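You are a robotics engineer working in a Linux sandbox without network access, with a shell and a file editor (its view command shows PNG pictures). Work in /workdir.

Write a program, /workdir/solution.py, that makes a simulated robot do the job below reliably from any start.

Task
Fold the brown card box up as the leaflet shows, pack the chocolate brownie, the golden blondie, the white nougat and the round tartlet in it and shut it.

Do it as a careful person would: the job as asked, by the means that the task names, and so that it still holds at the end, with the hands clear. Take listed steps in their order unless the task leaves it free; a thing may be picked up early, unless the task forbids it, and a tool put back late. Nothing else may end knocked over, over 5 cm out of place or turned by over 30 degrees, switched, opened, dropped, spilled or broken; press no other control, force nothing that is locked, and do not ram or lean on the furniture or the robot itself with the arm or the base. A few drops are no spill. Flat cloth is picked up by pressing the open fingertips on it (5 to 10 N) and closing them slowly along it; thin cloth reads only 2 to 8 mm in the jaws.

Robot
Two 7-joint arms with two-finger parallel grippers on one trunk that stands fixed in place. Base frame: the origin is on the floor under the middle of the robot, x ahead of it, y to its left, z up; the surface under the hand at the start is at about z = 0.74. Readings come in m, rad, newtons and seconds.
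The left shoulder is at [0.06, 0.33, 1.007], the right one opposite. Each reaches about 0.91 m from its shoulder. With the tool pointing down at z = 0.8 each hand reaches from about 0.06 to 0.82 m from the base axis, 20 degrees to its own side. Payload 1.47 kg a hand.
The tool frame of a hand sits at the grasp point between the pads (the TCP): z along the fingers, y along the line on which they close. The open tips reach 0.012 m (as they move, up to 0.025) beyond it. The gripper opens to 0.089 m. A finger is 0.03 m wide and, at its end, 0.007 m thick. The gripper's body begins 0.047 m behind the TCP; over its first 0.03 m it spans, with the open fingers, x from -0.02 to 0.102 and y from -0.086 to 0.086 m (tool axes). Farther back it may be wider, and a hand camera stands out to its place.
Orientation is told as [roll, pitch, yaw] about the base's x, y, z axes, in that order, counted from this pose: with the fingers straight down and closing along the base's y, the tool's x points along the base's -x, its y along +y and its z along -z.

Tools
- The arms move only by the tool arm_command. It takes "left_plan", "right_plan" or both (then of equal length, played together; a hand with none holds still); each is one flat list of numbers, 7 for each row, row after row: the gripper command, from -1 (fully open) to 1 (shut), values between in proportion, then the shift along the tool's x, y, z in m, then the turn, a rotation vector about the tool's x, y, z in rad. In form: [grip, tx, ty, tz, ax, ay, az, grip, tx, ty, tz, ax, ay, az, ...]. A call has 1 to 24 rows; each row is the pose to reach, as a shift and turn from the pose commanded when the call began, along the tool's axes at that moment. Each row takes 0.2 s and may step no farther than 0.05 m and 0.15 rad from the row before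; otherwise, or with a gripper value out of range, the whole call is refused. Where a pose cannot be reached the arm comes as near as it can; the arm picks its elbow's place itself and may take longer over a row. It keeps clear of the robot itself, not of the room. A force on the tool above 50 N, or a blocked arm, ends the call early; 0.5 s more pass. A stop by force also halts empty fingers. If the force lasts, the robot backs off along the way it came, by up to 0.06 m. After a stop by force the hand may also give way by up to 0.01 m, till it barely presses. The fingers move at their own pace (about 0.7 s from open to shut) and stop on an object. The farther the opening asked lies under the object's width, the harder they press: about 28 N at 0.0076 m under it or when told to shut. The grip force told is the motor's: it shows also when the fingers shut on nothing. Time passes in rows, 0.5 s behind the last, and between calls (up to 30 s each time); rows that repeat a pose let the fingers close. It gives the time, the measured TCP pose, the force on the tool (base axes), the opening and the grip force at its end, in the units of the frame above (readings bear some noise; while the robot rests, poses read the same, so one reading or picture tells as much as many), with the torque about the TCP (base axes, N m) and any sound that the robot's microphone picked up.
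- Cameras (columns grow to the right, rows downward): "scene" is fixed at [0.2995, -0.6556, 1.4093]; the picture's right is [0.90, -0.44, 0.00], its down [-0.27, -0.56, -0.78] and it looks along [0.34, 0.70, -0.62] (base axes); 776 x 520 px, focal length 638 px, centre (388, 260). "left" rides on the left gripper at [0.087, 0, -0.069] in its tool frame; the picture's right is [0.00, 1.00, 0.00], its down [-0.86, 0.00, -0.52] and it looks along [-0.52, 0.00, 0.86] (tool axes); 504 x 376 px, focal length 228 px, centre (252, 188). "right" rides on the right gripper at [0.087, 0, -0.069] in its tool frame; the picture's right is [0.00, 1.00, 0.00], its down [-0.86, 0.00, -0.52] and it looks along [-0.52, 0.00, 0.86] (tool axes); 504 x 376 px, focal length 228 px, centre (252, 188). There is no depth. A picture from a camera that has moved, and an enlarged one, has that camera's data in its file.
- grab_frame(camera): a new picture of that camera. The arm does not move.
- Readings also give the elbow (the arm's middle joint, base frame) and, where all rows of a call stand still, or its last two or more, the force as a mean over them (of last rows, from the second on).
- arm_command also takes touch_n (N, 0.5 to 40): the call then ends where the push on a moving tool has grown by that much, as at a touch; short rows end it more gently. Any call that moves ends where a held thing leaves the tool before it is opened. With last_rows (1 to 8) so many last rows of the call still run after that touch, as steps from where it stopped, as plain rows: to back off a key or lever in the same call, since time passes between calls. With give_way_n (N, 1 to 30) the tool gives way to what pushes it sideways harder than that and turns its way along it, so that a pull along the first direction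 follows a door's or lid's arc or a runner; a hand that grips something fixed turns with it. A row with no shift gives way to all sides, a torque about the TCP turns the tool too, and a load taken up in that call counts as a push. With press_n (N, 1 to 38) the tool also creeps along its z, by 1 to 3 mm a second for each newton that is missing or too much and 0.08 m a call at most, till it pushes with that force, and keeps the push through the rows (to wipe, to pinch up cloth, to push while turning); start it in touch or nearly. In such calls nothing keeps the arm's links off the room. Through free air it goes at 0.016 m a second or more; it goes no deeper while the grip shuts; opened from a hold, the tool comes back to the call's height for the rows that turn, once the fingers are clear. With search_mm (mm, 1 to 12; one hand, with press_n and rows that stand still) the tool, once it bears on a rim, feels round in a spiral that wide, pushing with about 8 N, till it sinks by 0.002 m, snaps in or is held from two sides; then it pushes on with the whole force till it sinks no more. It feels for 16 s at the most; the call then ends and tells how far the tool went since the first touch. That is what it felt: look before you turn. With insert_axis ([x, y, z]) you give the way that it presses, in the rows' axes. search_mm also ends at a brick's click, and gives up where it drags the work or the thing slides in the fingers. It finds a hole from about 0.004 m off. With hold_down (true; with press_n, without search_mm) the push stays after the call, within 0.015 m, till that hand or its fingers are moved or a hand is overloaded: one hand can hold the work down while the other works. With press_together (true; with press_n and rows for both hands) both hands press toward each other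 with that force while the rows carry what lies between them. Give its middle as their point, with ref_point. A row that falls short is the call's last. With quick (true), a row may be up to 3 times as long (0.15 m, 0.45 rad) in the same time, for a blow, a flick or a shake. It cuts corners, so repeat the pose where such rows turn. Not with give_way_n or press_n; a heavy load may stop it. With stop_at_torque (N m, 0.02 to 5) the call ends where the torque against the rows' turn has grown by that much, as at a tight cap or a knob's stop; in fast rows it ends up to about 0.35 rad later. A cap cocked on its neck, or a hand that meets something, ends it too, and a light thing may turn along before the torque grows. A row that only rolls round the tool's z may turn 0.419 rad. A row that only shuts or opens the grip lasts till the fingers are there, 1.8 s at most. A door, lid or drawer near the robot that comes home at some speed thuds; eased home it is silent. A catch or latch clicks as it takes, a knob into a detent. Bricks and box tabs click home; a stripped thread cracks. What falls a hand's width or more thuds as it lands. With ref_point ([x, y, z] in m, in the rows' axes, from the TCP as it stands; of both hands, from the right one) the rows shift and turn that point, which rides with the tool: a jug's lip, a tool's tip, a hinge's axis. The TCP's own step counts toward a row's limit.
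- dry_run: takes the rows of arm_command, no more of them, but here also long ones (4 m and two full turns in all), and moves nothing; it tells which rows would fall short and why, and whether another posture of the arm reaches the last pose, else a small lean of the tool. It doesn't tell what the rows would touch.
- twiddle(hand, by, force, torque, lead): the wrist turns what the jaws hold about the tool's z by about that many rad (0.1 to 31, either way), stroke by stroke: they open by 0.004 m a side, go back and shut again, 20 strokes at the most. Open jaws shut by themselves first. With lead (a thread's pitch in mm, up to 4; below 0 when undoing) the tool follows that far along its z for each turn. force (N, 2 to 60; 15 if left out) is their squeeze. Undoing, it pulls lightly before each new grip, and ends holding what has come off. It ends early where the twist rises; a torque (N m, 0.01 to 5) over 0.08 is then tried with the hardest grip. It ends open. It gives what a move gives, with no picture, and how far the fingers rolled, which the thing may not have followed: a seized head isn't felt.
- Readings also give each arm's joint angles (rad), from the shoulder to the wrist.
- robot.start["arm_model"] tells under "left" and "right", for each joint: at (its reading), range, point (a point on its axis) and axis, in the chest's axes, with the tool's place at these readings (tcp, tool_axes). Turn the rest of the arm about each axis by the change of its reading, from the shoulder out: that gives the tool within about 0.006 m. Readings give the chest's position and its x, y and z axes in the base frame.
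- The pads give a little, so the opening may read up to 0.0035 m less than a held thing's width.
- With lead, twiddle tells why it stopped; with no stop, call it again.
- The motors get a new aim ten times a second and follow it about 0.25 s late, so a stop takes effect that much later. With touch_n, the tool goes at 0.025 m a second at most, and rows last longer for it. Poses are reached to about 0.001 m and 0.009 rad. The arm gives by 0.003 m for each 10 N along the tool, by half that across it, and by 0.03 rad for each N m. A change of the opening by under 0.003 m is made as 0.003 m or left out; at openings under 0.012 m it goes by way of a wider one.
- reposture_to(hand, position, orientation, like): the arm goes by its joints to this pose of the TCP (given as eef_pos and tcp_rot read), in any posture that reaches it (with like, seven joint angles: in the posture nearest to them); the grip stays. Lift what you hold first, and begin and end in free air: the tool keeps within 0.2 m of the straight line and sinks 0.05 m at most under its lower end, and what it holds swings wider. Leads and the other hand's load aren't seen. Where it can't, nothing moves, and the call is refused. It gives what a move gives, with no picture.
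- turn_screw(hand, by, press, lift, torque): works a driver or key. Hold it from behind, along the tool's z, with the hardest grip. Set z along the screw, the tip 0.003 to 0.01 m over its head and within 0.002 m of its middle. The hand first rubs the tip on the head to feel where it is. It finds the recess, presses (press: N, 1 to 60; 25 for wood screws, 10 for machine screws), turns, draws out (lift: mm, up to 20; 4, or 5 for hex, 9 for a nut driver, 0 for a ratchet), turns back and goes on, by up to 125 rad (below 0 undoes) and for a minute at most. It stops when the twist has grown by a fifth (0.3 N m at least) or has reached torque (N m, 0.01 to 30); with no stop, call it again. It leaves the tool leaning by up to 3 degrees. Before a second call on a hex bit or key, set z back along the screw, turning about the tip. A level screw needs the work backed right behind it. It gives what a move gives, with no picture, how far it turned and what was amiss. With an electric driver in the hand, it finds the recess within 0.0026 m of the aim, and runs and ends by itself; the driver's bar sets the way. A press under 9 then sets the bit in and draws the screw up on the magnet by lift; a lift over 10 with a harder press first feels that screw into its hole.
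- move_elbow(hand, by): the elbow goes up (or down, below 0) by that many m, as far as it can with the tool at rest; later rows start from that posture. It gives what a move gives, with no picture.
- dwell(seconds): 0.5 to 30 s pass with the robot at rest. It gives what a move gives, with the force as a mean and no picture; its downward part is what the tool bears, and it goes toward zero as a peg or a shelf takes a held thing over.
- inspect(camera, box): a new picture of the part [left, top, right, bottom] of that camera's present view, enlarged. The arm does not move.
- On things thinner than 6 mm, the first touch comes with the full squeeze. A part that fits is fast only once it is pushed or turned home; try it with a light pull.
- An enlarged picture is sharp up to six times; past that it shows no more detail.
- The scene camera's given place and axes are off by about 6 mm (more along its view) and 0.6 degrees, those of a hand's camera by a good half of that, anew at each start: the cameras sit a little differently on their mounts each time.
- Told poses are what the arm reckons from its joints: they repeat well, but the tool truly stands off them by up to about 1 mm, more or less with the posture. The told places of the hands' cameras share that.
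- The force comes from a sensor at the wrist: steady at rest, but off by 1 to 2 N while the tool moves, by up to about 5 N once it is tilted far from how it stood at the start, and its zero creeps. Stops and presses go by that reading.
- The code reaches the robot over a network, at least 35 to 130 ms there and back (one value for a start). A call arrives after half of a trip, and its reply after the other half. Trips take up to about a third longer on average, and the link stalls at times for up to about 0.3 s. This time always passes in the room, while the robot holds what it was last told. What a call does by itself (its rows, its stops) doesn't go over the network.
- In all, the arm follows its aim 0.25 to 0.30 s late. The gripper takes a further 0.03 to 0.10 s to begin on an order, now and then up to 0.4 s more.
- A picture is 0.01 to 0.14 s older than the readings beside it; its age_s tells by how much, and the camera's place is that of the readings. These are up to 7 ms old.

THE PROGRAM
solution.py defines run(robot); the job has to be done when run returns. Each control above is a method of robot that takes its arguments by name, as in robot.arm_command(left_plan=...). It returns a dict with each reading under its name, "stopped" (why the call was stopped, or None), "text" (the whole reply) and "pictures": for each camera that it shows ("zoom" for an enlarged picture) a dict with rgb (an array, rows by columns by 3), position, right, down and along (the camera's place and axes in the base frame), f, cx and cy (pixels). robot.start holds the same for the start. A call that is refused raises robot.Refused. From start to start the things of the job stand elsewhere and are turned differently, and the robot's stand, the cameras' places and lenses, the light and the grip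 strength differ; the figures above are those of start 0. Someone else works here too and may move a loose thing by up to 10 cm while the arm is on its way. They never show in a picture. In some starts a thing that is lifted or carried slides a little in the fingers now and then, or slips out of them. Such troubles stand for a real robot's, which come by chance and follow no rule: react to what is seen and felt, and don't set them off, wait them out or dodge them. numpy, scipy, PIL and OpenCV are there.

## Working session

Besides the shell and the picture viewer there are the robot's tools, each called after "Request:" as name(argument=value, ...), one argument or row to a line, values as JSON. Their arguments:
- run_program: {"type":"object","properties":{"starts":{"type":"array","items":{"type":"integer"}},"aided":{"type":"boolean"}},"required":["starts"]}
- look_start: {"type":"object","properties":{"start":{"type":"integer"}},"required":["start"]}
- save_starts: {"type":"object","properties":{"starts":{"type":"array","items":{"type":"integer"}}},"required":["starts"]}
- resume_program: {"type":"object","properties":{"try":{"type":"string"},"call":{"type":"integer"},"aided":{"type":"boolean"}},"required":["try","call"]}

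Start 0 reads:
clock: 0.0
left_eef_pos: [0.4783, 0.2379, 1.0112]
left_tcp_rot: [0.002, -0.002, 0.0]
left_ft_force: [0.0, 0.0, 0.0]
left_moment: [0.0, 0.0, 0.0]
left_grip_width: 0.0888
left_grip_force: 0.1
left_joint angles: [1.576, -0.497, -1.145, 2.066, -0.466, 1.325, -2.538]
left_elbow: [0.1082, 0.45, 1.275]
right_eef_pos: [0.3801, -0.0936, 1.0687]
right_tcp_rot: [0.0, 0.0, 0.0]
right_ft_force: [0.0, 0.0, 0.0]
right_moment: [0.0, 0.0, 0.0]
right_grip_width: 0.0888
right_grip_force: 0.0
right_joint angles: [0.808, -0.278, -0.147, 2.033, -0.04, 1.384, -2.468]
right_elbow: [0.0441, -0.3571, 1.303]
chest position: [-0.0001, -0.0, 1.0069]
chest axes: [[1.0, 0.0, 0.0], [0.0, 1.0, 0.0], [0.0, 0.0, 1.0]]
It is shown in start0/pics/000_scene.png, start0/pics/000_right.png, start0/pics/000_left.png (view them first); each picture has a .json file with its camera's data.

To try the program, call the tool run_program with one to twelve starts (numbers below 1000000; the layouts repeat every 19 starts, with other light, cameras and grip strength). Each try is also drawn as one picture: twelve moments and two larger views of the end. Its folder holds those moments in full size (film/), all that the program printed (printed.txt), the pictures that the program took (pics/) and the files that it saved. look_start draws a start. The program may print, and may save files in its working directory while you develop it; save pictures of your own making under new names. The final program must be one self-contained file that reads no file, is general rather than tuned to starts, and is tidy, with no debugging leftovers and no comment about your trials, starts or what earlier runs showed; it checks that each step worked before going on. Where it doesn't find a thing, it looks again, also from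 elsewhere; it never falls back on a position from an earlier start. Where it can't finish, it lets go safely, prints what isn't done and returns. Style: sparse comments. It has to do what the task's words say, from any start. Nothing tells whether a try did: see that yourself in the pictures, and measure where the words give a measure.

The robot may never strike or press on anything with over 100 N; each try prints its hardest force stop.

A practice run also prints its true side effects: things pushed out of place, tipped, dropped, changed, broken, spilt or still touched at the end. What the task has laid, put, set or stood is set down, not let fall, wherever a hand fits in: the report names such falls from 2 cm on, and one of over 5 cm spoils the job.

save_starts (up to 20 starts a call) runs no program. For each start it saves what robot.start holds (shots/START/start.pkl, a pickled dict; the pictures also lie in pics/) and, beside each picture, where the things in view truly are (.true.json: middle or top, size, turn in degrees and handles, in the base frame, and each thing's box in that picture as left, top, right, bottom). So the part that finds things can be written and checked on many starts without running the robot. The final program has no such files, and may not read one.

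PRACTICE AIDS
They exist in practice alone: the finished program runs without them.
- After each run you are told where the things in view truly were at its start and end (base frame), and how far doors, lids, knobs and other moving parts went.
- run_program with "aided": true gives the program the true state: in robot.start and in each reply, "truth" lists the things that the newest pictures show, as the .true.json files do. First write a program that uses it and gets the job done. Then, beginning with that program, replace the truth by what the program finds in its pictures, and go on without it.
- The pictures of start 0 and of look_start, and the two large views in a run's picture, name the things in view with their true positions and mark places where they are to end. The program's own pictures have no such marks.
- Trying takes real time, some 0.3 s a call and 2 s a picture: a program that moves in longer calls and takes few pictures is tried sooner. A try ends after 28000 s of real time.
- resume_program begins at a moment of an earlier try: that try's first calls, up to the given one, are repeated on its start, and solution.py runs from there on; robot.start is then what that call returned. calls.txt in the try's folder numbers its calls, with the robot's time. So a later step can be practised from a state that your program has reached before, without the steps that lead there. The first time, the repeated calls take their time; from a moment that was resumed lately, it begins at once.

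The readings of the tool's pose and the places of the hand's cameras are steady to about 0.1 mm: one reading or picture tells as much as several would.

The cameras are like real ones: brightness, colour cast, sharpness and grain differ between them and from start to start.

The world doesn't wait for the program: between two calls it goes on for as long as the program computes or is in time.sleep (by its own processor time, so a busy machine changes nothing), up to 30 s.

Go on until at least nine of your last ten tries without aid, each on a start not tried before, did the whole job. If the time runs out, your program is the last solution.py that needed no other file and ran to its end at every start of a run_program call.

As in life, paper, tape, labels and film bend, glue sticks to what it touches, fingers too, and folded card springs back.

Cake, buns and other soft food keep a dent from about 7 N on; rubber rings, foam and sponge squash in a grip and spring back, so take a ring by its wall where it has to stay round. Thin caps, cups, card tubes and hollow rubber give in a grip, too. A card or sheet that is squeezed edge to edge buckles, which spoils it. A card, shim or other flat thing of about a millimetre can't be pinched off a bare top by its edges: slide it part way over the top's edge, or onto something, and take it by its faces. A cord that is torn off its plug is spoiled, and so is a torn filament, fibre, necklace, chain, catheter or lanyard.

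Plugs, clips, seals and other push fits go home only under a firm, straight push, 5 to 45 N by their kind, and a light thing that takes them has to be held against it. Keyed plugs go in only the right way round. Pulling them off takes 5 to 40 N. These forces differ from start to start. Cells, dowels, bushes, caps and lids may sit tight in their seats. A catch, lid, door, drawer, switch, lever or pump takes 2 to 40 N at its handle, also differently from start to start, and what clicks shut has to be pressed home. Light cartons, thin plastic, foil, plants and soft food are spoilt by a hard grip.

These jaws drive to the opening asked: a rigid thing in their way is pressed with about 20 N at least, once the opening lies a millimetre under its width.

```bash
cd /workdir; ls -laR . | head -50; cat start0/pics/*.json; nproc; free -g; python3 -c "import cv2, scipy, numpy; print(cv2.__version__, scipy.__version__, numpy.__version__)"
```

```text
.:
total 16
drwxr-xr-x  4 agent agent 4096 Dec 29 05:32 .
drwxr-xr-x 22 root  root  4096 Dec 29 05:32 ..
drwxr-xr-x  2 agent agent 4096 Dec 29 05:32 pics
drwxr-xr-x  3 agent agent 4096 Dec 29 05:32 start0

./pics:
total 8
drwxr-xr-x 2 agent agent 4096 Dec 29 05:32 .
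drwxr-xr-x 4 agent agent 4096 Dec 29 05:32 ..

./start0:
total 12
drwxr-xr-x 3 agent agent 4096 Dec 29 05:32 .
drwxr-xr-x 4 agent agent 4096 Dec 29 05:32 ..
drwxr-xr-x 2 agent agent 4096 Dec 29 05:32 pics

./start0/pics:
total 1132
drwxr-xr-x 2 agent agent   4096 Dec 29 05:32 .
drwxr-xr-x 3 agent agent   4096 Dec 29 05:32 ..
-rw-r--r-- 1 agent agent    194 Jan  1  1970 000_left.json
-rw-r--r-- 1 agent agent 270147 Jan  1  1970 000_left.png
-rw-r--r-- 1 agent agent    198 Jan  1  1970 000_right.json
-rw-r--r-- 1 agent agent 303782 Jan  1  1970 000_right.png
-rw-r--r-- 1 agent agent    198 Jan  1  1970 000_scene.json
-rw-r--r-- 1 agent agent 559447 Jan  1  1970 000_scene.png
{"position": [0.3911, 0.2373, 1.0791], "right": [0.001, 1.0, 0.0013], "down": [0.8557, -0.0014, 0.5175], "along": [0.5175, 0.0006, -0.8557], "f": 228.1, "cx": 252.0, "cy": 188.0, "age_s": 0.069}{"position": [0.2934, -0.0944, 1.1367], "right": [0.0001, 1.0, -0.0002], "down": [0.8562, -0.0001, 0.5167], "along": [0.5167, -0.0002, -0.8562], "f": 228.1, "cx": 252.0, "cy": 188.0, "age_s": 0.085}{"position": [0.2995, -0.6556, 1.4093], "right": [0.8998, -0.4363, 0.0], "down": [-0.2721, -0.5612, -0.7817], "along": [0.341, 0.7034, -0.6236], "f": 637.5, "cx": 388.0, "cy": 260.0, "age_s": 0.093}2
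               total        used        free      shared  buff/cache   available
Mem:               3           0           3           0           0           3
Swap:              0           0           0
4.12.0 1.16.1 2.3.5
```

View /workdir/start0/pics/000_scene.png

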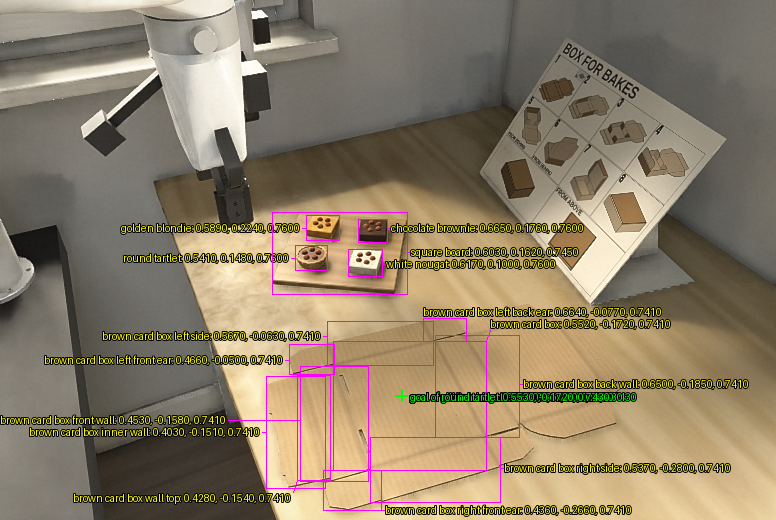

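View /workdir/start0/pics/000_right.png

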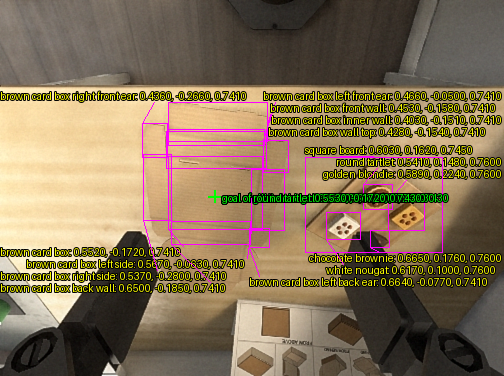

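View /workdir/start0/pics/000_left.png

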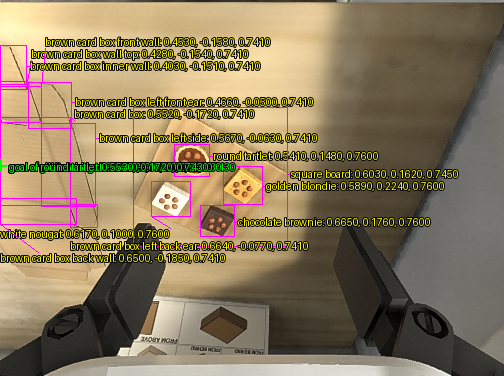

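Request:
save_starts(
  starts=[0,1,2,3,4,5,6,7,8,9,10,11,12,13,14,15,16,17,18],
)

```text
shots/0: start.pkl, pics/000_scene.true.json, pics/000_right.true.json, pics/000_left.true.json
shots/1: start.pkl, pics/000_scene.true.json, pics/000_right.true.json, pics/000_left.true.json
shots/2: start.pkl, pics/000_scene.true.json, pics/000_right.true.json, pics/000_left.true.json
shots/3: start.pkl, pics/000_scene.true.json, pics/000_right.true.json, pics/000_left.true.json
shots/4: start.pkl, pics/000_scene.true.json, pics/000_right.true.json, pics/000_left.true.json
shots/5: start.pkl, pics/000_scene.true.json, pics/000_right.true.json, pics/000_left.true.json
shots/6: start.pkl, pics/000_scene.true.json, pics/000_right.true.json, pics/000_left.true.json
shots/7: start.pkl, pics/000_scene.true.json, pics/000_right.true.json, pics/000_left.true.json
shots/8: start.pkl, pics/000_scene.true.json, pics/000_right.true.json, pics/000_left.true.json
shots/9: start.pkl, pics/000_scene.true.json, pics/000_right.true.json, pics/000_left.true.json
shots/10: start.pkl, pics/000_scene.true.json, pics/000_right.true.json, pics/000_left.true.json
shots/11: start.pkl, pics/000_scene.true.json, pics/000_right.true.json, pics/000_left.true.json
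shots/12: start.pkl, pics/000_scene.true.json, pics/000_right.true.json, pics/000_left.true.json
shots/13: start.pkl, pics/000_scene.true.json, pics/000_right.true.json, pics/000_left.true.json
shots/14: start.pkl, pics/000_scene.true.json, pics/000_right.true.json, pics/000_left.true.json
shots/15: start.pkl, pics/000_scene.true.json, pics/000_right.true.json, pics/000_left.true.json
shots/16: start.pkl, pics/000_scene.true.json, pics/000_right.true.json, pics/000_left.true.json
shots/17: start.pkl, pics/000_scene.true.json, pics/000_right.true.json, pics/000_left.true.json
shots/18: start.pkl, pics/000_scene.true.json, pics/000_right.true.json, pics/000_left.true.json
```

```bash
cd /workdir; ls shots/0 shots/0/pics; cat shots/0/pics/000_scene.true.json; python3 -c "
import pickle
d=pickle.load(open('shots/0/start.pkl','rb'))
for k,v in d.items():
    if k=='pictures':
        for c,p in v.items(): print(c,{a:(b if a!='rgb' else b.shape) for a,b in p.items()})
    else: print(k,repr(v))
"
```

```text
shots/0:
pics
start.pkl

shots/0/pics:
000_left.json
000_left.png
000_left.true.json
000_right.json
000_right.png
000_right.true.json
000_scene.json
000_scene.png
000_scene.true.json
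{"time_s": 0.0, "things": [{"name": "brown card box", "centre": [0.552, -0.172, 0.741], "size": [0.173, 0.153, 0.003], "yaw": -98.0, "tilt": 0, "foot_top_z": [0.74, 0.743], "box": [333, 341, 486, 470]}, {"name": "chocolate brownie", "centre": [0.665, 0.176, 0.76], "size": [0.048, 0.048, 0.02], "yaw": 151.0, "tilt": 0, "foot_top_z": [0.75, 0.77], "box": [358, 219, 387, 242]}, {"name": "brown card box inside", "top": [0.553, -0.172, 0.743], "size": [0.146, 0.116], "yaw": -98.0}, {"name": "golden blondie", "centre": [0.589, 0.224, 0.76], "size": [0.048, 0.048, 0.02], "yaw": 141.0, "tilt": 0, "foot_top_z": [0.75, 0.77], "box": [306, 215, 339, 240]}, {"name": "white nougat", "centre": [0.617, 0.1, 0.76], "size": [0.048, 0.048, 0.02], "yaw": 144.0, "tilt": 0, "foot_top_z": [0.75, 0.77], "box": [348, 249, 382, 276]}, {"name": "round tartlet", "centre": [0.541, 0.148, 0.76], "size": [0.052, 0.052, 0.02], "yaw": 147.0, "tilt": 0, "foot_top_z": [0.75, 0.77], "box": [295, 245, 327, 270]}, {"name": "square board", "centre": [0.603, 0.162, 0.745], "size": [0.2, 0.2, 0.01], "yaw": 147.0, "tilt": 0, "foot_top_z": [0.74, 0.75], "box": [272, 212, 407, 294]}, {"name": "brown card box inner wall", "centre": [0.403, -0.151, 0.741], "handles": [[0.389, -0.149, 0.741]], "moves": "turns", "axis": [0.14, 0.99, 0.0], "pivot": [0.425, -0.154, 0.741], "now": 0.0, "shut_open": [90.0, 0.0], "box": [266, 376, 325, 488]}, {"name": "brown card box wall top", "centre": [0.428, -0.154, 0.741], "moves": "turns", "axis": [0.14, 0.99, 0.0], "pivot": [0.431, -0.155, 0.741], "now": -0.0, "shut_open": [90.0, 0.0], "box": [297, 375, 330, 480]}, {"name": "brown card box left front ear", "centre": [0.466, -0.05, 0.741], "handles": [[0.443, -0.056, 0.741]], "moves": "turns", "axis": [0.14, 0.99, 0.0], "pivot": [0.494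, -0.053, 0.741], "now": -0.0, "shut_open": [90.0, 0.0], "box": [289, 344, 334, 374]}, {"name": "brown card box front wall", "centre": [0.453, -0.158, 0.741], "moves": "turns", "axis": [0.14, 0.99, 0.0], "pivot": [0.476, -0.161, 0.741], "now": -0.0, "shut_open": [90.0, 0.0], "box": [300, 366, 368, 481]}, {"name": "brown card box right front ear", "centre": [0.436, -0.266, 0.741], "handles": [[0.415, -0.258, 0.741]], "moves": "turns", "axis": [0.14, 0.99, 0.0], "pivot": [0.464, -0.27, 0.741], "now": -0.0, "shut_open": [90.0, 0.0], "box": [323, 470, 381, 510]}, {"name": "brown card box left side", "centre": [0.567, -0.063, 0.741], "moves": "turns", "axis": [0.99, -0.14, 0.0], "pivot": [0.564, -0.086, 0.741], "now": 0.0, "shut_open": [90.0, 0.0], "box": [327, 321, 433, 365]}, {"name": "brown card box right side", "centre": [0.537, -0.28, 0.741], "moves": "turns", "axis": [-0.99, 0.14, 0.0], "pivot": [0.54, -0.257, 0.741], "now": 0.0, "shut_open": [90.0, 0.0], "box": [370, 437, 500, 502]}, {"name": "brown card box left back ear", "centre": [0.664, -0.077, 0.741], "handles": [[0.682, -0.089, 0.741]], "moves": "turns", "axis": [-0.14, -0.99, 0.0], "pivot": [0.639, -0.073, 0.741], "now": 0.0, "shut_open": [90.0, 0.0], "box": [423, 318, 466, 341]}, {"name": "brown card box back wall", "centre": [0.65, -0.185, 0.741], "moves": "turns", "axis": [-0.14, -0.99, 0.0], "pivot": [0.628, -0.182, 0.741], "now": -0.0, "shut_open": [90.0, 0.0], "box": [435, 335, 519, 437]}]}stopped None
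text 'clock: 0.0\nleft_eef_pos: [0.4783, 0.2379, 1.0112]\nleft_tcp_rot: [0.002, -0.002, 0.0]\nleft_ft_force: [0.0, 0.0, 0.0]\nleft_moment: [0.0, 0.0, 0.0]\nleft_grip_width: 0.0888\nleft_grip_force: 0.1\nleft_joint angles: [1.576, -0.497, -1.145, 2.066, -0.466, 1.325, -2.538]\nleft_elbow: [0.1082, 0.45, 1.275]\nright_eef_pos: [0.3801, -0.0936, 1.0687]\nright_tcp_rot: [0.0, 0.0, 0.0]\nright_ft_force: [0.0, 0.0, 0.0]\nright_moment: [0.0, 0.0, 0.0]\nright_grip_width: 0.0888\nright_grip_force: 0.0\nright_joint angles: [0.808, -0.278, -0.147, 2.033, -0.04, 1.384, -2.468]\nright_elbow: [0.0441, -0.3571, 1.303]\nchest position: [-0.0001, -0.0, 1.0069]\nchest axes: [[1.0, 0.0, 0.0], [0.0, 1.0, 0.0], [0.0, 0.0, 1.0]]'
clock 0.0
left_eef_pos [0.4783, 0.2379, 1.0112]
left_tcp_rot [0.002, -0.002, 0.0]
left_ft_force [0.0, 0.0, 0.0]
left_moment [0.0, 0.0, 0.0]
left_grip_width 0.0888
left_grip_force 0.1
left_joint angles [1.576, -0.497, -1.145, 2.066, -0.466, 1.325, -2.538]
left_elbow [0.1082, 0.45, 1.275]
right_eef_pos [0.3801, -0.0936, 1.0687]
right_tcp_rot [0.0, 0.0, 0.0]
right_ft_force [0.0, 0.0, 0.0]
right_moment [0.0, 0.0, 0.0]
right_grip_width 0.0888
right_grip_force 0.0
right_joint angles [0.808, -0.278, -0.147, 2.033, -0.04, 1.384, -2.468]
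right_elbow [0.0441, -0.3571, 1.303]
chest position [-0.0001, -0.0, 1.0069]
chest axes [[1.0, 0.0, 0.0], [0.0, 1.0, 0.0], [0.0, 0.0, 1.0]]
scene {'position': array([ 0.2995, -0.6556,  1.4093]), 'right': array([ 0.8998, -0.4363,  0.    ]), 'down': array([-0.2721, -0.5612, -0.7817]), 'along': array([ 0.341 ,  0.7034, -0.6236]), 'f': 637.5, 'cx': 388.0, 'cy': 260.0, 'age_s': 0.093, 'rgb': (520, 776, 3)}
right {'position': array([ 0.2934, -0.0944,  1.1367]), 'right': array([ 1.e-04,  1.e+00, -2.e-04]), 'down': array([ 8.562e-01, -1.000e-04,  5.167e-01]), 'along': array([ 5.167e-01, -2.000e-04, -8.562e-01]), 'f': 228.1, 'cx': 252.0, 'cy': 188.0, 'age_s': 0.085, 'rgb': (376, 504, 3)}
left {'position': array([0.3911, 0.2373, 1.0791]), 'right': array([0.001 , 1.    , 0.0013]), 'down': array([ 0.8557, -0.0014,  0.5175]), 'along': array([ 5.175e-01,  6.000e-04, -8.557e-01]), 'f': 228.1, 'cx': 252.0, 'cy': 188.0, 'age_s': 0.069, 'rgb': (376, 504, 3)}
arm_model {'left': {'at': [1.57603, -0.4969, -1.14459, 2.06612, -0.46565, 1.32383, -2.53823], 'range': [[-3.05433, 3.05433], [-2.02458, 2.05949], [-3.05433, 3.05433], [-0.05236, 3.15905], [-3.05433, 3.05433], [-1.65806, 3.10669], [-3.05433, 3.05433]], 'point': [[0.06, 0.33, 0.0], [0.06, 0.33, 0.0], [0.0607, 0.4697, 0.2576], [0.1084, 0.4503, 0.2679], [0.4155, 0.2807, 0.2514], [0.4155, 0.2807, 0.2514], [0.4781, 0.2377, 0.1544]], 'axis': [[0.0, 0.0, -1.0], [1.0, -0.0052, 0.0], [-0.0025, -0.4767, -0.8791], [0.4176, 0.7983, -0.434], [-0.7983, 0.5505, 0.2444], [0.568, 0.823, 0.0016], [-0.0009, -0.0013, 1.0]], 'slides': [False, False, False, False, False, False, False], 'tcp': [0.4782, 0.2379, 0.0046], 'tool_axes': [[-1.0, 0.0008, -0.0009], [0.0008, 1.0, 0.0013], [0.0009, 0.0013, -1.0]]}, 'right': {'at': [0.80721, -0.27821, -0.14731, 2.03278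, -0.04084, 1.38405, -2.46842], 'range': [[-3.05433, 3.05433], [-2.02458, 2.05949], [-3.05433, 3.05433], [-0.05236, 3.15905], [-3.05433, 3.05433], [-1.65806, 3.10669], [-3.05433, 3.05433]], 'point': [[0.06, -0.33, 0.0], [0.06, -0.33, 0.0], [0.0044, -0.3881, 0.2817], [0.0444, -0.3574, 0.296], [0.3208, -0.1411, 0.3086], [0.3208, -0.1411, 0.3086], [0.3802, -0.0937, 0.2116]], 'axis': [[0.0, 0.0, 1.0], [-0.7224, 0.6915, 0.0], [-0.1899, -0.1984, 0.9615], [-0.617, 0.7859, 0.0403], [0.7683, 0.6127, -0.1854], [-0.6234, 0.7819, 0.0002], [0.0001, 0.0003, -1.0]], 'slides': [False, False, False, False, False, False, False], 'tcp': [0.3802, -0.0936, 0.0618], 'tool_axes': [[-1.0, 0.0001, -0.0001], [0.0001, 1.0, 0.0003], [0.0001, 0.0003, -1.0]]}}
```

View /workdir/shots/0/pics/000_scene.png

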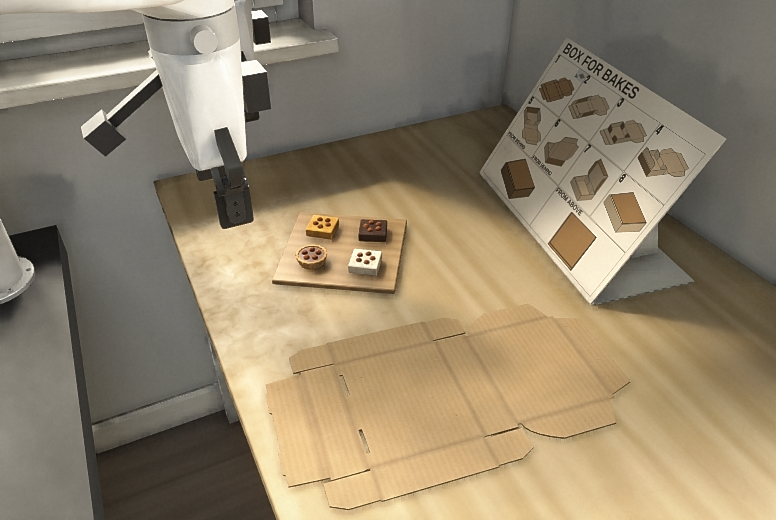

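```bash
cd /workdir; mkdir -p view; python3 -c "
from PIL import Image, ImageDraw
import json
for part,rng in enumerate([range(0,9),range(9,19)]):
    n=len(rng); W,H=582,390
    im=Image.new('RGB',(W*3,H*((n+2)//3)))
    for k,i in enumerate(rng):
        a=Image.open(f'shots/{i}/pics/000_scene.png').resize((W,H)); ImageDraw.Draw(a).text((5,5),str(i),fill='red')
        im.paste(a,(W*(k%3),H*(k//3)))
    im.save(f'view/all{part}.png')
for i in range(19):
    T={}
    for c in ['scene','left','right']:
        for t in json.load(open(f'shots/{i}/pics/000_{c}.true.json'))['things']: T[t['name']]=t
    print(i,[(n,t.get('centre',t.get('top')),t['size'],t['yaw']) for n,t in T.items() if 'size' in t and n in ('brown card box','square board','brown card box inside')], [n for n in T if 'brown card box' not in n])
"
```

```text
0 [('brown card box', [0.552, -0.172, 0.741], [0.173, 0.153, 0.003], -98.0), ('brown card box inside', [0.553, -0.172, 0.743], [0.146, 0.116], -98.0), ('square board', [0.603, 0.162, 0.745], [0.2, 0.2, 0.01], 147.0)] ['chocolate brownie', 'golden blondie', 'white nougat', 'round tartlet', 'square board']
1 [('brown card box', [0.587, -0.208, 0.741], [0.173, 0.153, 0.003], 154.0), ('brown card box inside', [0.586, -0.209, 0.743], [0.146, 0.116], 154.0), ('square board', [0.49, 0.176, 0.745], [0.2, 0.2, 0.01], -27.0)] ['chocolate brownie', 'golden blondie', 'white nougat', 'round tartlet', 'square board']
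2 [('brown card box', [0.539, -0.055, 0.741], [0.173, 0.153, 0.003], -86.0), ('brown card box inside', [0.541, -0.055, 0.743], [0.146, 0.116], -86.0), ('square board', [0.591, 0.231, 0.745], [0.2, 0.2, 0.01], 3.0)] ['chocolate brownie', 'golden blondie', 'white nougat', 'round tartlet', 'square board']
3 [('brown card box', [0.493, -0.055, 0.741], [0.173, 0.153, 0.003], -148.0), ('brown card box inside', [0.494, -0.056, 0.743], [0.146, 0.116], -148.0), ('square board', [0.458, 0.298, 0.745], [0.2, 0.2, 0.01], -71.0)] ['chocolate brownie', 'golden blondie', 'white nougat', 'round tartlet', 'square board']
4 [('brown card box', [0.55, -0.148, 0.741], [0.173, 0.153, 0.003], -176.0), ('brown card box inside', [0.55, -0.15, 0.743], [0.146, 0.116], -176.0), ('square board', [0.465, 0.304, 0.745], [0.2, 0.2, 0.01], -40.0)] ['chocolate brownie', 'golden blondie', 'white nougat', 'round tartlet', 'square board']
5 [('brown card box', [0.587, -0.106, 0.741], [0.173, 0.153, 0.003], 179.0), ('brown card box inside', [0.587, -0.107, 0.743], [0.146, 0.116], 179.0), ('square board', [0.626, 0.256, 0.745], [0.2, 0.2, 0.01], 30.0)] ['chocolate brownie', 'golden blondie', 'white nougat', 'round tartlet', 'square board']
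6 [('brown card box', [0.559, -0.205, 0.741], [0.173, 0.153, 0.003], 149.0), ('brown card box inside', [0.558, -0.206, 0.743], [0.146, 0.116], 149.0), ('square board', [0.675, 0.228, 0.745], [0.2, 0.2, 0.01], 138.0)] ['chocolate brownie', 'golden blondie', 'white nougat', 'round tartlet', 'square board']
7 [('brown card box', [0.46, -0.278, 0.741], [0.173, 0.153, 0.003], 177.0), ('brown card box inside', [0.46, -0.279, 0.743], [0.146, 0.116], 177.0), ('square board', [0.534, 0.142, 0.745], [0.2, 0.2, 0.01], 126.0)] ['chocolate brownie', 'golden blondie', 'white nougat', 'round tartlet', 'square board']
8 [('brown card box', [0.484, -0.279, 0.741], [0.173, 0.153, 0.003], -8.0), ('brown card box inside', [0.484, -0.277, 0.743], [0.146, 0.116], -8.0), ('square board', [0.546, 0.185, 0.745], [0.2, 0.2, 0.01], 53.0)] ['chocolate brownie', 'golden blondie', 'white nougat', 'round tartlet', 'square board']
9 [('brown card box', [0.422, -0.155, 0.741], [0.173, 0.153, 0.003], 172.0), ('brown card box inside', [0.421, -0.157, 0.743], [0.146, 0.116], 172.0), ('square board', [0.445, 0.255, 0.745], [0.2, 0.2, 0.01], -133.0)] ['chocolate brownie', 'golden blondie', 'white nougat', 'round tartlet', 'square board']
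10 [('brown card box', [0.623, -0.272, 0.741], [0.173, 0.153, 0.003], -155.0), ('brown card box inside', [0.624, -0.273, 0.743], [0.146, 0.116], -155.0), ('square board', [0.623, 0.187, 0.745], [0.2, 0.2, 0.01], 169.0)] ['chocolate brownie', 'golden blondie', 'white nougat', 'round tartlet', 'square board']
11 [('brown card box', [0.436, -0.214, 0.741], [0.173, 0.153, 0.003], -126.0), ('brown card box inside', [0.438, -0.215, 0.743], [0.146, 0.116], -126.0), ('square board', [0.439, 0.16, 0.745], [0.2, 0.2, 0.01], -62.0)] ['chocolate brownie', 'golden blondie', 'white nougat', 'round tartlet', 'square board']
12 [('brown card box', [0.554, -0.183, 0.741], [0.173, 0.153, 0.003], -101.0), ('brown card box inside', [0.556, -0.184, 0.743], [0.146, 0.116], -101.0)] ['chocolate brownie', 'golden blondie', 'white nougat', 'round tartlet']
13 [('brown card box', [0.437, -0.13, 0.741], [0.173, 0.153, 0.003], -73.0), ('brown card box inside', [0.439, -0.129, 0.743], [0.146, 0.116], -73.0), ('square board', [0.481, 0.147, 0.745], [0.2, 0.2, 0.01], -112.0)] ['chocolate brownie', 'golden blondie', 'white nougat', 'round tartlet', 'square board']
14 [('brown card box', [0.544, -0.246, 0.741], [0.173, 0.153, 0.003], -114.0), ('brown card box inside', [0.546, -0.247, 0.743], [0.146, 0.116], -114.0), ('square board', [0.54, 0.136, 0.745], [0.2, 0.2, 0.01], 71.0)] ['chocolate brownie', 'golden blondie', 'white nougat', 'round tartlet', 'square board']
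15 [('brown card box', [0.529, -0.219, 0.741], [0.173, 0.153, 0.003], -150.0), ('brown card box inside', [0.53, -0.22, 0.743], [0.146, 0.116], -150.0), ('square board', [0.557, 0.139, 0.745], [0.2, 0.2, 0.01], 63.0)] ['chocolate brownie', 'golden blondie', 'white nougat', 'round tartlet', 'square board']
16 [('brown card box', [0.436, -0.208, 0.741], [0.173, 0.153, 0.003], -167.0), ('brown card box inside', [0.437, -0.21, 0.743], [0.146, 0.116], -167.0), ('square board', [0.485, 0.105, 0.745], [0.2, 0.2, 0.01], 82.0)] ['chocolate brownie', 'golden blondie', 'white nougat', 'round tartlet', 'square board']
17 [('brown card box', [0.605, -0.15, 0.741], [0.173, 0.153, 0.003], -121.0), ('brown card box inside', [0.606, -0.151, 0.743], [0.146, 0.116], -121.0), ('square board', [0.677, 0.152, 0.745], [0.2, 0.2, 0.01], 124.0)] ['chocolate brownie', 'golden blondie', 'white nougat', 'round tartlet', 'square board']
18 [('brown card box', [0.471, -0.279, 0.741], [0.173, 0.153, 0.003], -80.0), ('brown card box inside', [0.473, -0.279, 0.743], [0.146, 0.116], -80.0), ('square board', [0.454, 0.207, 0.745], [0.2, 0.2, 0.01], -12.0)] ['chocolate brownie', 'golden blondie', 'white nougat', 'round tartlet', 'square board']
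```

View /workdir/view/all0.png

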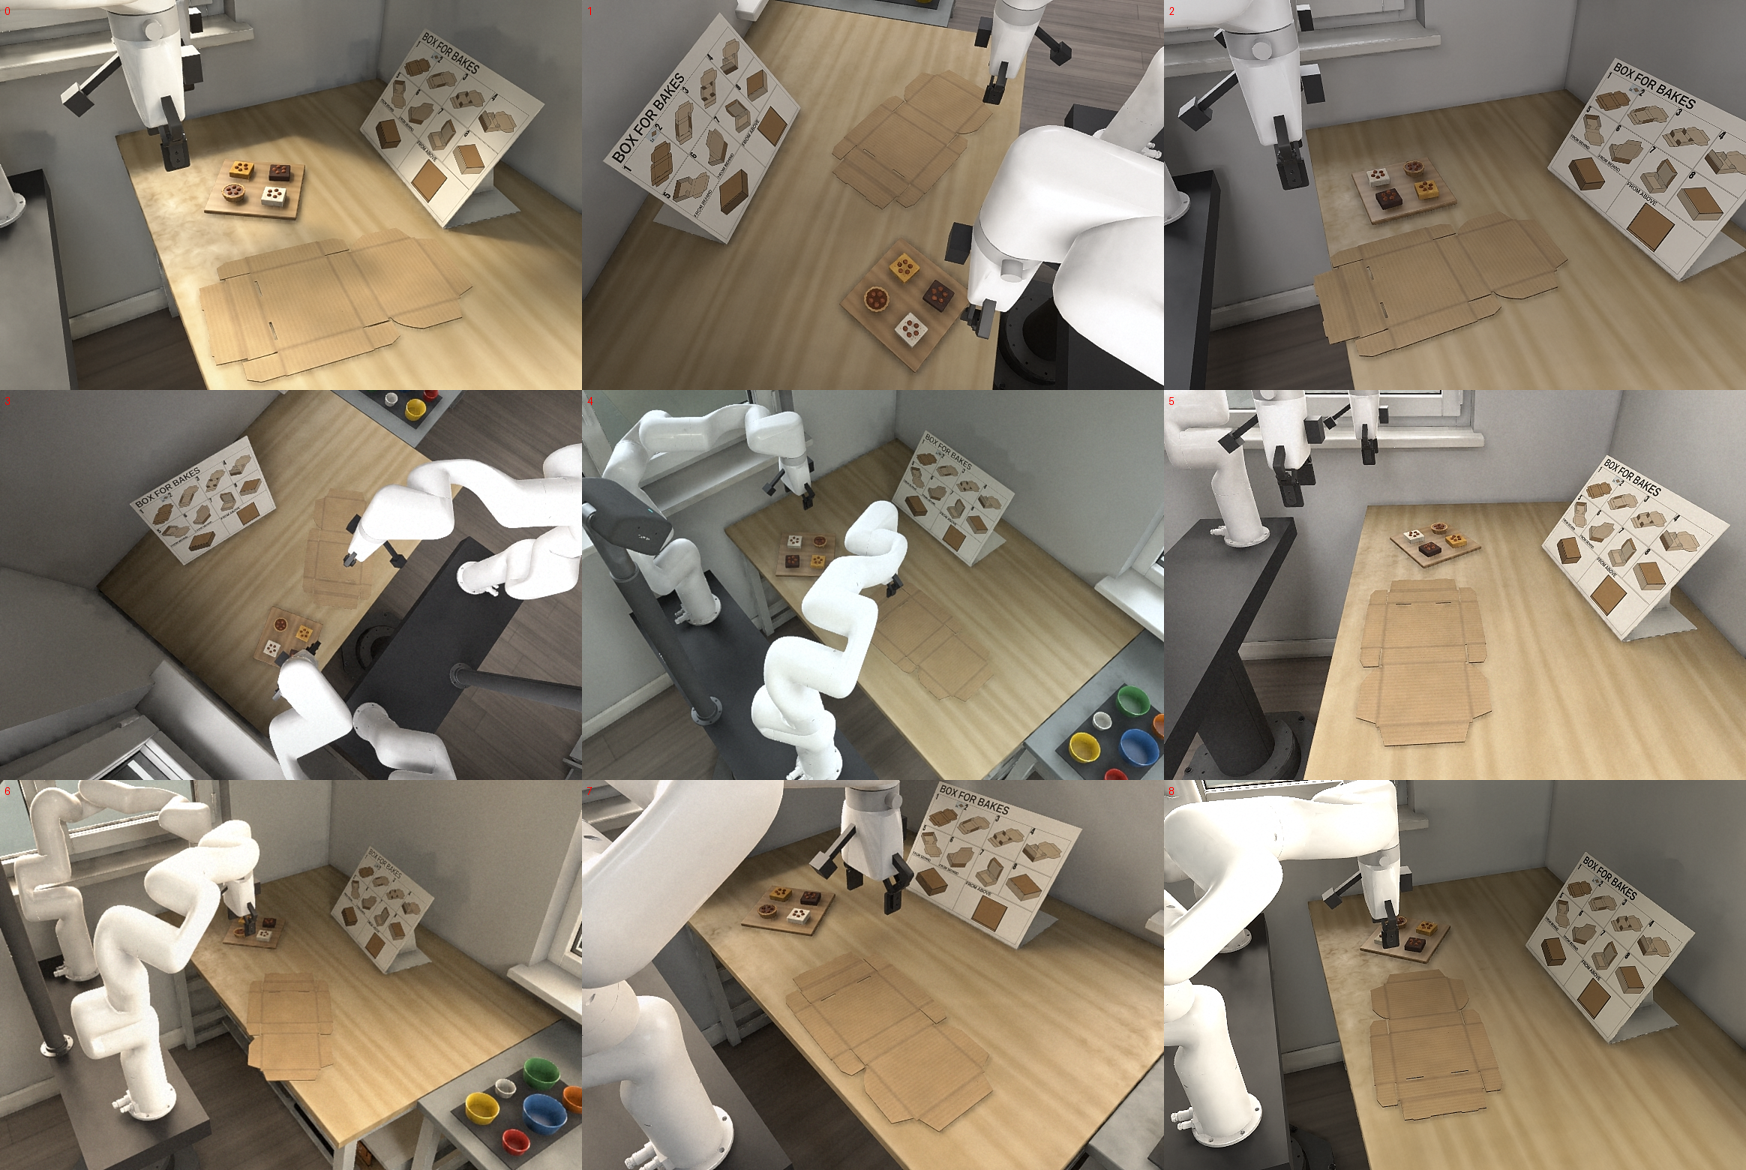

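View /workdir/view/all1.png

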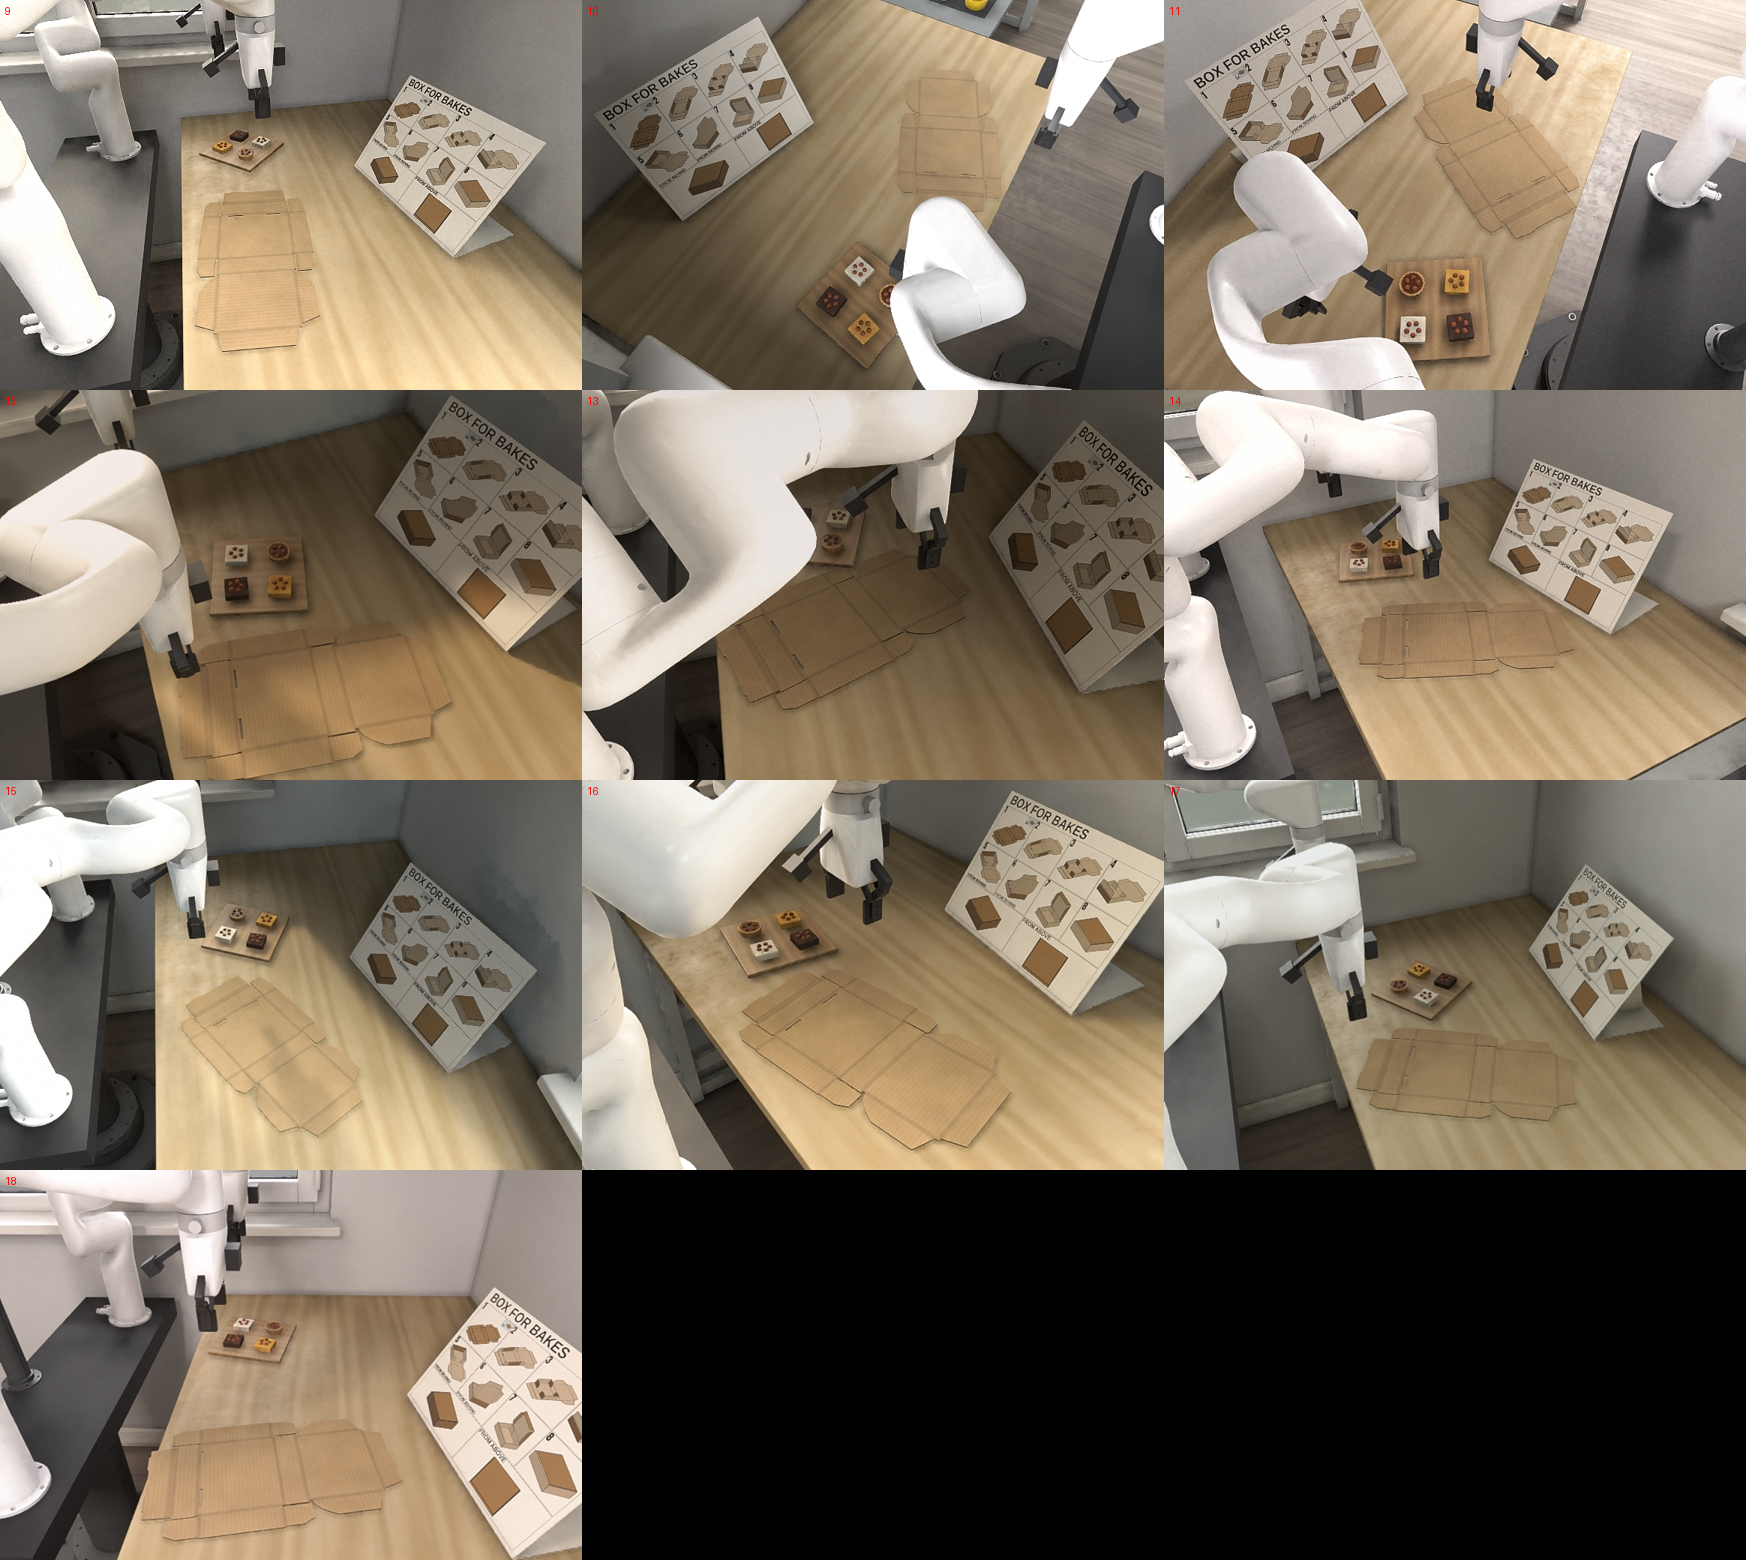

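```bash
cd /workdir; cat > solution.py <<'E'
import numpy as np, pickle
def run(robot):
    print([m for m in dir(robot) if not m.startswith('_')])
    print(robot.start.get('truth'))
    for b in ([490,10,776,310],[520,40,650,140],[630,60,776,220],[490,90,640,200],[590,130,760,290],[490,140,640,290],[190,230,600,480],[190,230,400,380],[380,320,600,480]):
        r=robot.inspect(camera='scene',box=b)
        print(r['text'], r['pictures']['zoom']['rgb'].shape)
E
```

```text
(no output)
```

Request:
run_program(
  starts=[16],
  aided=true,
)

```text
start 16: the program ran to its end; ended at 1 s after 9 calls; force stops 0; side effects: none; picture: runs/002_start16/film.png
truly, at the start (base frame, m): brown card box middle [0.436, -0.208, 0.741], turned -167.0 degrees; chocolate brownie middle [0.523, 0.054, 0.76], turned 86.0 degrees; brown card box inside top [0.437, -0.21, 0.743], turned -167.0 degrees; golden blondie middle [0.536, 0.143, 0.76], turned 76.0 degrees; white nougat middle [0.434, 0.067, 0.76], turned 79.0 degrees; round tartlet middle [0.447, 0.156, 0.76], turned 82.0 degrees; brown card box left side middle [0.543, -0.183, 0.741], turned to 0.0 degrees (shut 90.0, open 0.0); square board middle [0.485, 0.105, 0.745], turned 82.0 degrees; brown card box back wall middle [0.459, -0.305, 0.741], turned to -0.0 degrees (shut 90.0, open 0.0); brown card box front wall middle [0.413, -0.112, 0.741], turned to -0.0 degrees (shut 90.0, open 0.0); brown card box left back ear middle [0.565, -0.279, 0.741], turned to 0.0 degrees (shut 90.0, open 0.0); brown card box left front ear middle [0.519, -0.084, 0.741], turned to -0.0 degrees (shut 90.0, open 0.0); brown card box wall top middle [0.407, -0.087, 0.741], turned to -0.0 degrees (shut 90.0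, open 0.0); brown card box right side middle [0.33, -0.234, 0.741], turned to 0.0 degrees (shut 90.0, open 0.0); brown card box inner wall middle [0.401, -0.062, 0.741], turned to 0.0 degrees (shut 90.0, open 0.0); brown card box right back ear middle [0.353, -0.33, 0.741], turned to 0.0 degrees (shut 90.0, open 0.0)
truly, at the end (base frame, m): brown card box middle [0.436, -0.208, 0.741], turned -167.0 degrees; chocolate brownie middle [0.523, 0.054, 0.76], turned 86.0 degrees; brown card box inside top [0.437, -0.21, 0.743], turned -167.0 degrees; golden blondie middle [0.536, 0.143, 0.76], turned 76.0 degrees; white nougat middle [0.434, 0.067, 0.76], turned 79.0 degrees; round tartlet middle [0.447, 0.156, 0.76], turned 82.0 degrees; brown card box left side middle [0.543, -0.183, 0.741], turned to 0.0 degrees (shut 90.0, open 0.0); square board middle [0.485, 0.105, 0.745], turned 82.0 degrees; brown card box back wall middle [0.459, -0.305, 0.741], turned to -0.0 degrees (shut 90.0, open 0.0); brown card box front wall middle [0.413, -0.112, 0.741], turned to -0.0 degrees (shut 90.0, open 0.0); brown card box left back ear middle [0.565, -0.279, 0.741], turned to 0.0 degrees (shut 90.0, open 0.0); brown card box left front ear middle [0.519, -0.084, 0.741], turned to -0.0 degrees (shut 90.0, open 0.0); brown card box wall top middle [0.407, -0.087, 0.741], turned to -0.0 degrees (shut 90.0, open 0.0); brown card box right side middle [0.33, -0.234, 0.741], turned to 0.0 degrees (shut 90.0, open 0.0); brown card box inner wall middle [0.401, -0.062, 0.741], turned to 0.0 degrees (shut 90.0, open 0.0); brown card box right back ear middle [0.353, -0.33, 0.741], turned to 0.0 degrees (shut 90.0, open 0.0)
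truly, parts that move: brown card box left side turns from 90 (shut) to 0 (open) degrees: 0 at the start, 0 to 0 on the way, 0 at the end; brown card box back wall turns from 90 (shut) to 0 (open) degrees: -0 at the start, -0 to -0 on the way, -0 at the end; brown card box front wall turns from 90 (shut) to 0 (open) degrees: -0 at the start, -0 to -0 on the way, -0 at the end; brown card box left back ear turns from 90 (shut) to 0 (open) degrees: 0 at the start, 0 to 0 on the way, 0 at the end; brown card box left front ear turns from 90 (shut) to 0 (open) degrees: -0 at the start, -0 to -0 on the way, -0 at the end; brown card box wall top turns from 90 (shut) to 0 (open) degrees: -0 at the start, -0 to -0 on the way, -0 at the end; brown card box right side turns from 90 (shut) to 0 (open) degrees: 0 at the start, 0 to 0 on the way, 0 at the end; brown card box inner wall turns from 90 (shut) to 0 (open) degrees: 0 at the start, 0 to 0 on the way, 0 at the end
entre': [0.543, -0.183, 0.741], 'moves': 'turns', 'axis': [0.23, -0.97, 0.0], 'pivot': [0.521, -0.188, 0.741], 'now': 0.0, 'shut_open': [90.0, 0.0]}, {'name': 'square board', 'centre': [0.485, 0.105, 0.745], 'size': [0.2, 0.2, 0.01], 'yaw': 82.0, 'tilt': 0, 'foot_top_z': [0.74, 0.75]}, {'name': 'brown card box back wall', 'centre': [0.459, -0.305, 0.741], 'moves': 'turns', 'axis': [-0.97, -0.23, 0.0], 'pivot': [0.454, -0.283, 0.741], 'now': -0.0, 'shut_open': [90.0, 0.0]}, {'name': 'brown card box front wall', 'centre': [0.413, -0.112, 0.741], 'moves': 'turns', 'axis': [0.97, 0.23, 0.0], 'pivot': [0.419, -0.134, 0.741], 'now': -0.0, 'shut_open': [90.0, 0.0]}, {'name': 'brown card box left back ear', 'centre': [0.565, -0.279, 0.741], 'handles': [[0.561, -0.3, 0.741]], 'moves': 'turns', 'axis': [-0.97, -0.23, 0.0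], 'pivot': [0.56, -0.254, 0.741], 'now': 0.0, 'shut_open': [90.0, 0.0]}, {'name': 'brown card box left front ear', 'centre': [0.519, -0.084, 0.741], 'handles': [[0.505, -0.064, 0.741]], 'moves': 'turns', 'axis': [0.97, 0.23, 0.0], 'pivot': [0.526, -0.112, 0.741], 'now': -0.0, 'shut_open': [90.0, 0.0]}, {'name': 'brown card box wall top', 'centre': [0.407, -0.087, 0.741], 'moves': 'turns', 'axis': [0.97, 0.23, 0.0], 'pivot': [0.408, -0.09, 0.741], 'now': -0.0, 'shut_open': [90.0, 0.0]}, {'name': 'brown card box right side', 'centre': [0.33, -0.234, 0.741], 'moves': 'turns', 'axis': [-0.23, 0.97, 0.0], 'pivot': [0.352, -0.228, 0.741], 'now': 0.0, 'shut_open': [90.0, 0.0]}, {'name': 'brown card box inner wall', 'centre': [0.401, -0.062, 0.741], 'handles': [[0.398, -0.048, 0.741]], 'moves': 'turns', 'axis': [0.97, 0.23, 0.0], 'pivot': [0.407, -0.083, 0.741], 'now': 0.0, 'shut_open': [90.0, 0.0]}, {'name': 'brown card box right back ear', 'centre': [0.353, -0.33, 0.741], 'handles': [[0.362, -0.347, 0.741]], 'moves': 'turns', 'axis': [-0.97, -0.23, 0.0], 'pivot': [0.347, -0.305, 0.741], 'now': 0.0, 'shut_open': [90.0, 0.0]}]
1.73 times; it has an f, cx and cy of its own (520, 776, 3)
5.20 times; it has an f, cx and cy of its own (520, 776, 3)
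3.25 times; it has an f, cx and cy of its own (520, 776, 3)
4.73 times; it has an f, cx and cy of its own (520, 776, 3)
3.25 times; it has an f, cx and cy of its own (520, 776, 3)
3.47 times; it has an f, cx and cy of its own (520, 776, 3)
1.89 times; it has an f, cx and cy of its own (520, 776, 3)
3.47 times; it has an f, cx and cy of its own (520, 776, 3)
3.25 times; it has an f, cx and cy of its own (520, 776, 3)
```

```bash
cd /workdir; ls -R runs | head -70; head -c 1200 runs/002_start16/printed.txt; cat runs/002_start16/calls.txt
```

```text
runs:
002_start16

runs/002_start16:
calls.txt
film
film.png
pics
printed.txt
solution.py

runs/002_start16/film:
00_0s.png
01_0s.png
02_0s.png
03_0s.png
04_0s.png
05_0s.png
06_1s.png
07_1s.png
08_1s.png
09_1s.png
10_1s.png
11_1s.png

runs/002_start16/pics:
000_left.json
000_left.png
000_right.json
000_right.png
000_scene.json
000_scene.png
001_zoom.json
001_zoom.png
002_zoom.json
002_zoom.png
003_zoom.json
003_zoom.png
004_zoom.json
004_zoom.png
005_zoom.json
005_zoom.png
006_zoom.json
006_zoom.png
007_zoom.json
007_zoom.png
008_zoom.json
008_zoom.png
009_zoom.json
009_zoom.png
['Refused', 'start']
[{'name': 'brown card box', 'centre': [0.436, -0.208, 0.741], 'size': [0.173, 0.153, 0.003], 'yaw': -167.0, 'tilt': 0, 'foot_top_z': [0.74, 0.743]}, {'name': 'chocolate brownie', 'centre': [0.523, 0.054, 0.76], 'size': [0.048, 0.048, 0.02], 'yaw': 86.0, 'tilt': 0, 'foot_top_z': [0.75, 0.77]}, {'name': 'brown card box inside', 'top': [0.437, -0.21, 0.743], 'size': [0.146, 0.116], 'yaw': -167.0}, {'name': 'golden blondie', 'centre': [0.536, 0.143, 0.76], 'size': [0.048, 0.048, 0.02], 'yaw': 76.0, 'tilt': 0, 'foot_top_z': [0.75, 0.77]}, {'name': 'white nougat', 'centre': [0.434, 0.067, 0.76], 'size': [0.048, 0.048, 0.02], 'yaw': 79.0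, 'tilt': 0, 'foot_top_z': [0.75, 0.77]}, {'name': 'round tartlet', 'centre': [0.447, 0.156, 0.76], 'size': [0.052, 0.052, 0.02], 'yaw': 82.0, 'tilt': 0, 'foot_top_z': [0.75, 0.77]}, {'name': 'brown card box left side', 'centre': [0.543, -0.183, 0.741], 'moves': 'turns', 'axis': [0.23, -0.97, 0.0], 'pivot': [0.521, -0.188, 0.741], 'now': 0.0, 'shut_open': [90.0, 0.0]}, {'name': 'square board', 'centre': [0.485, 0.105, 0.745], 'size': [0.2, 0.2, 0.01], 'yaw': 82.0, 'tilt': 0, 'foot_top_z': [0.74, 0.75]}, {'name': 'brown card box back wa1 0.1 s inspect
2 0.2 s inspect
3 0.4 s inspect
4 0.5 s inspect
5 0.7 s inspect
6 0.8 s inspect
7 0.9 s inspect
8 1.1 s inspect
9 1.2 s inspect
```

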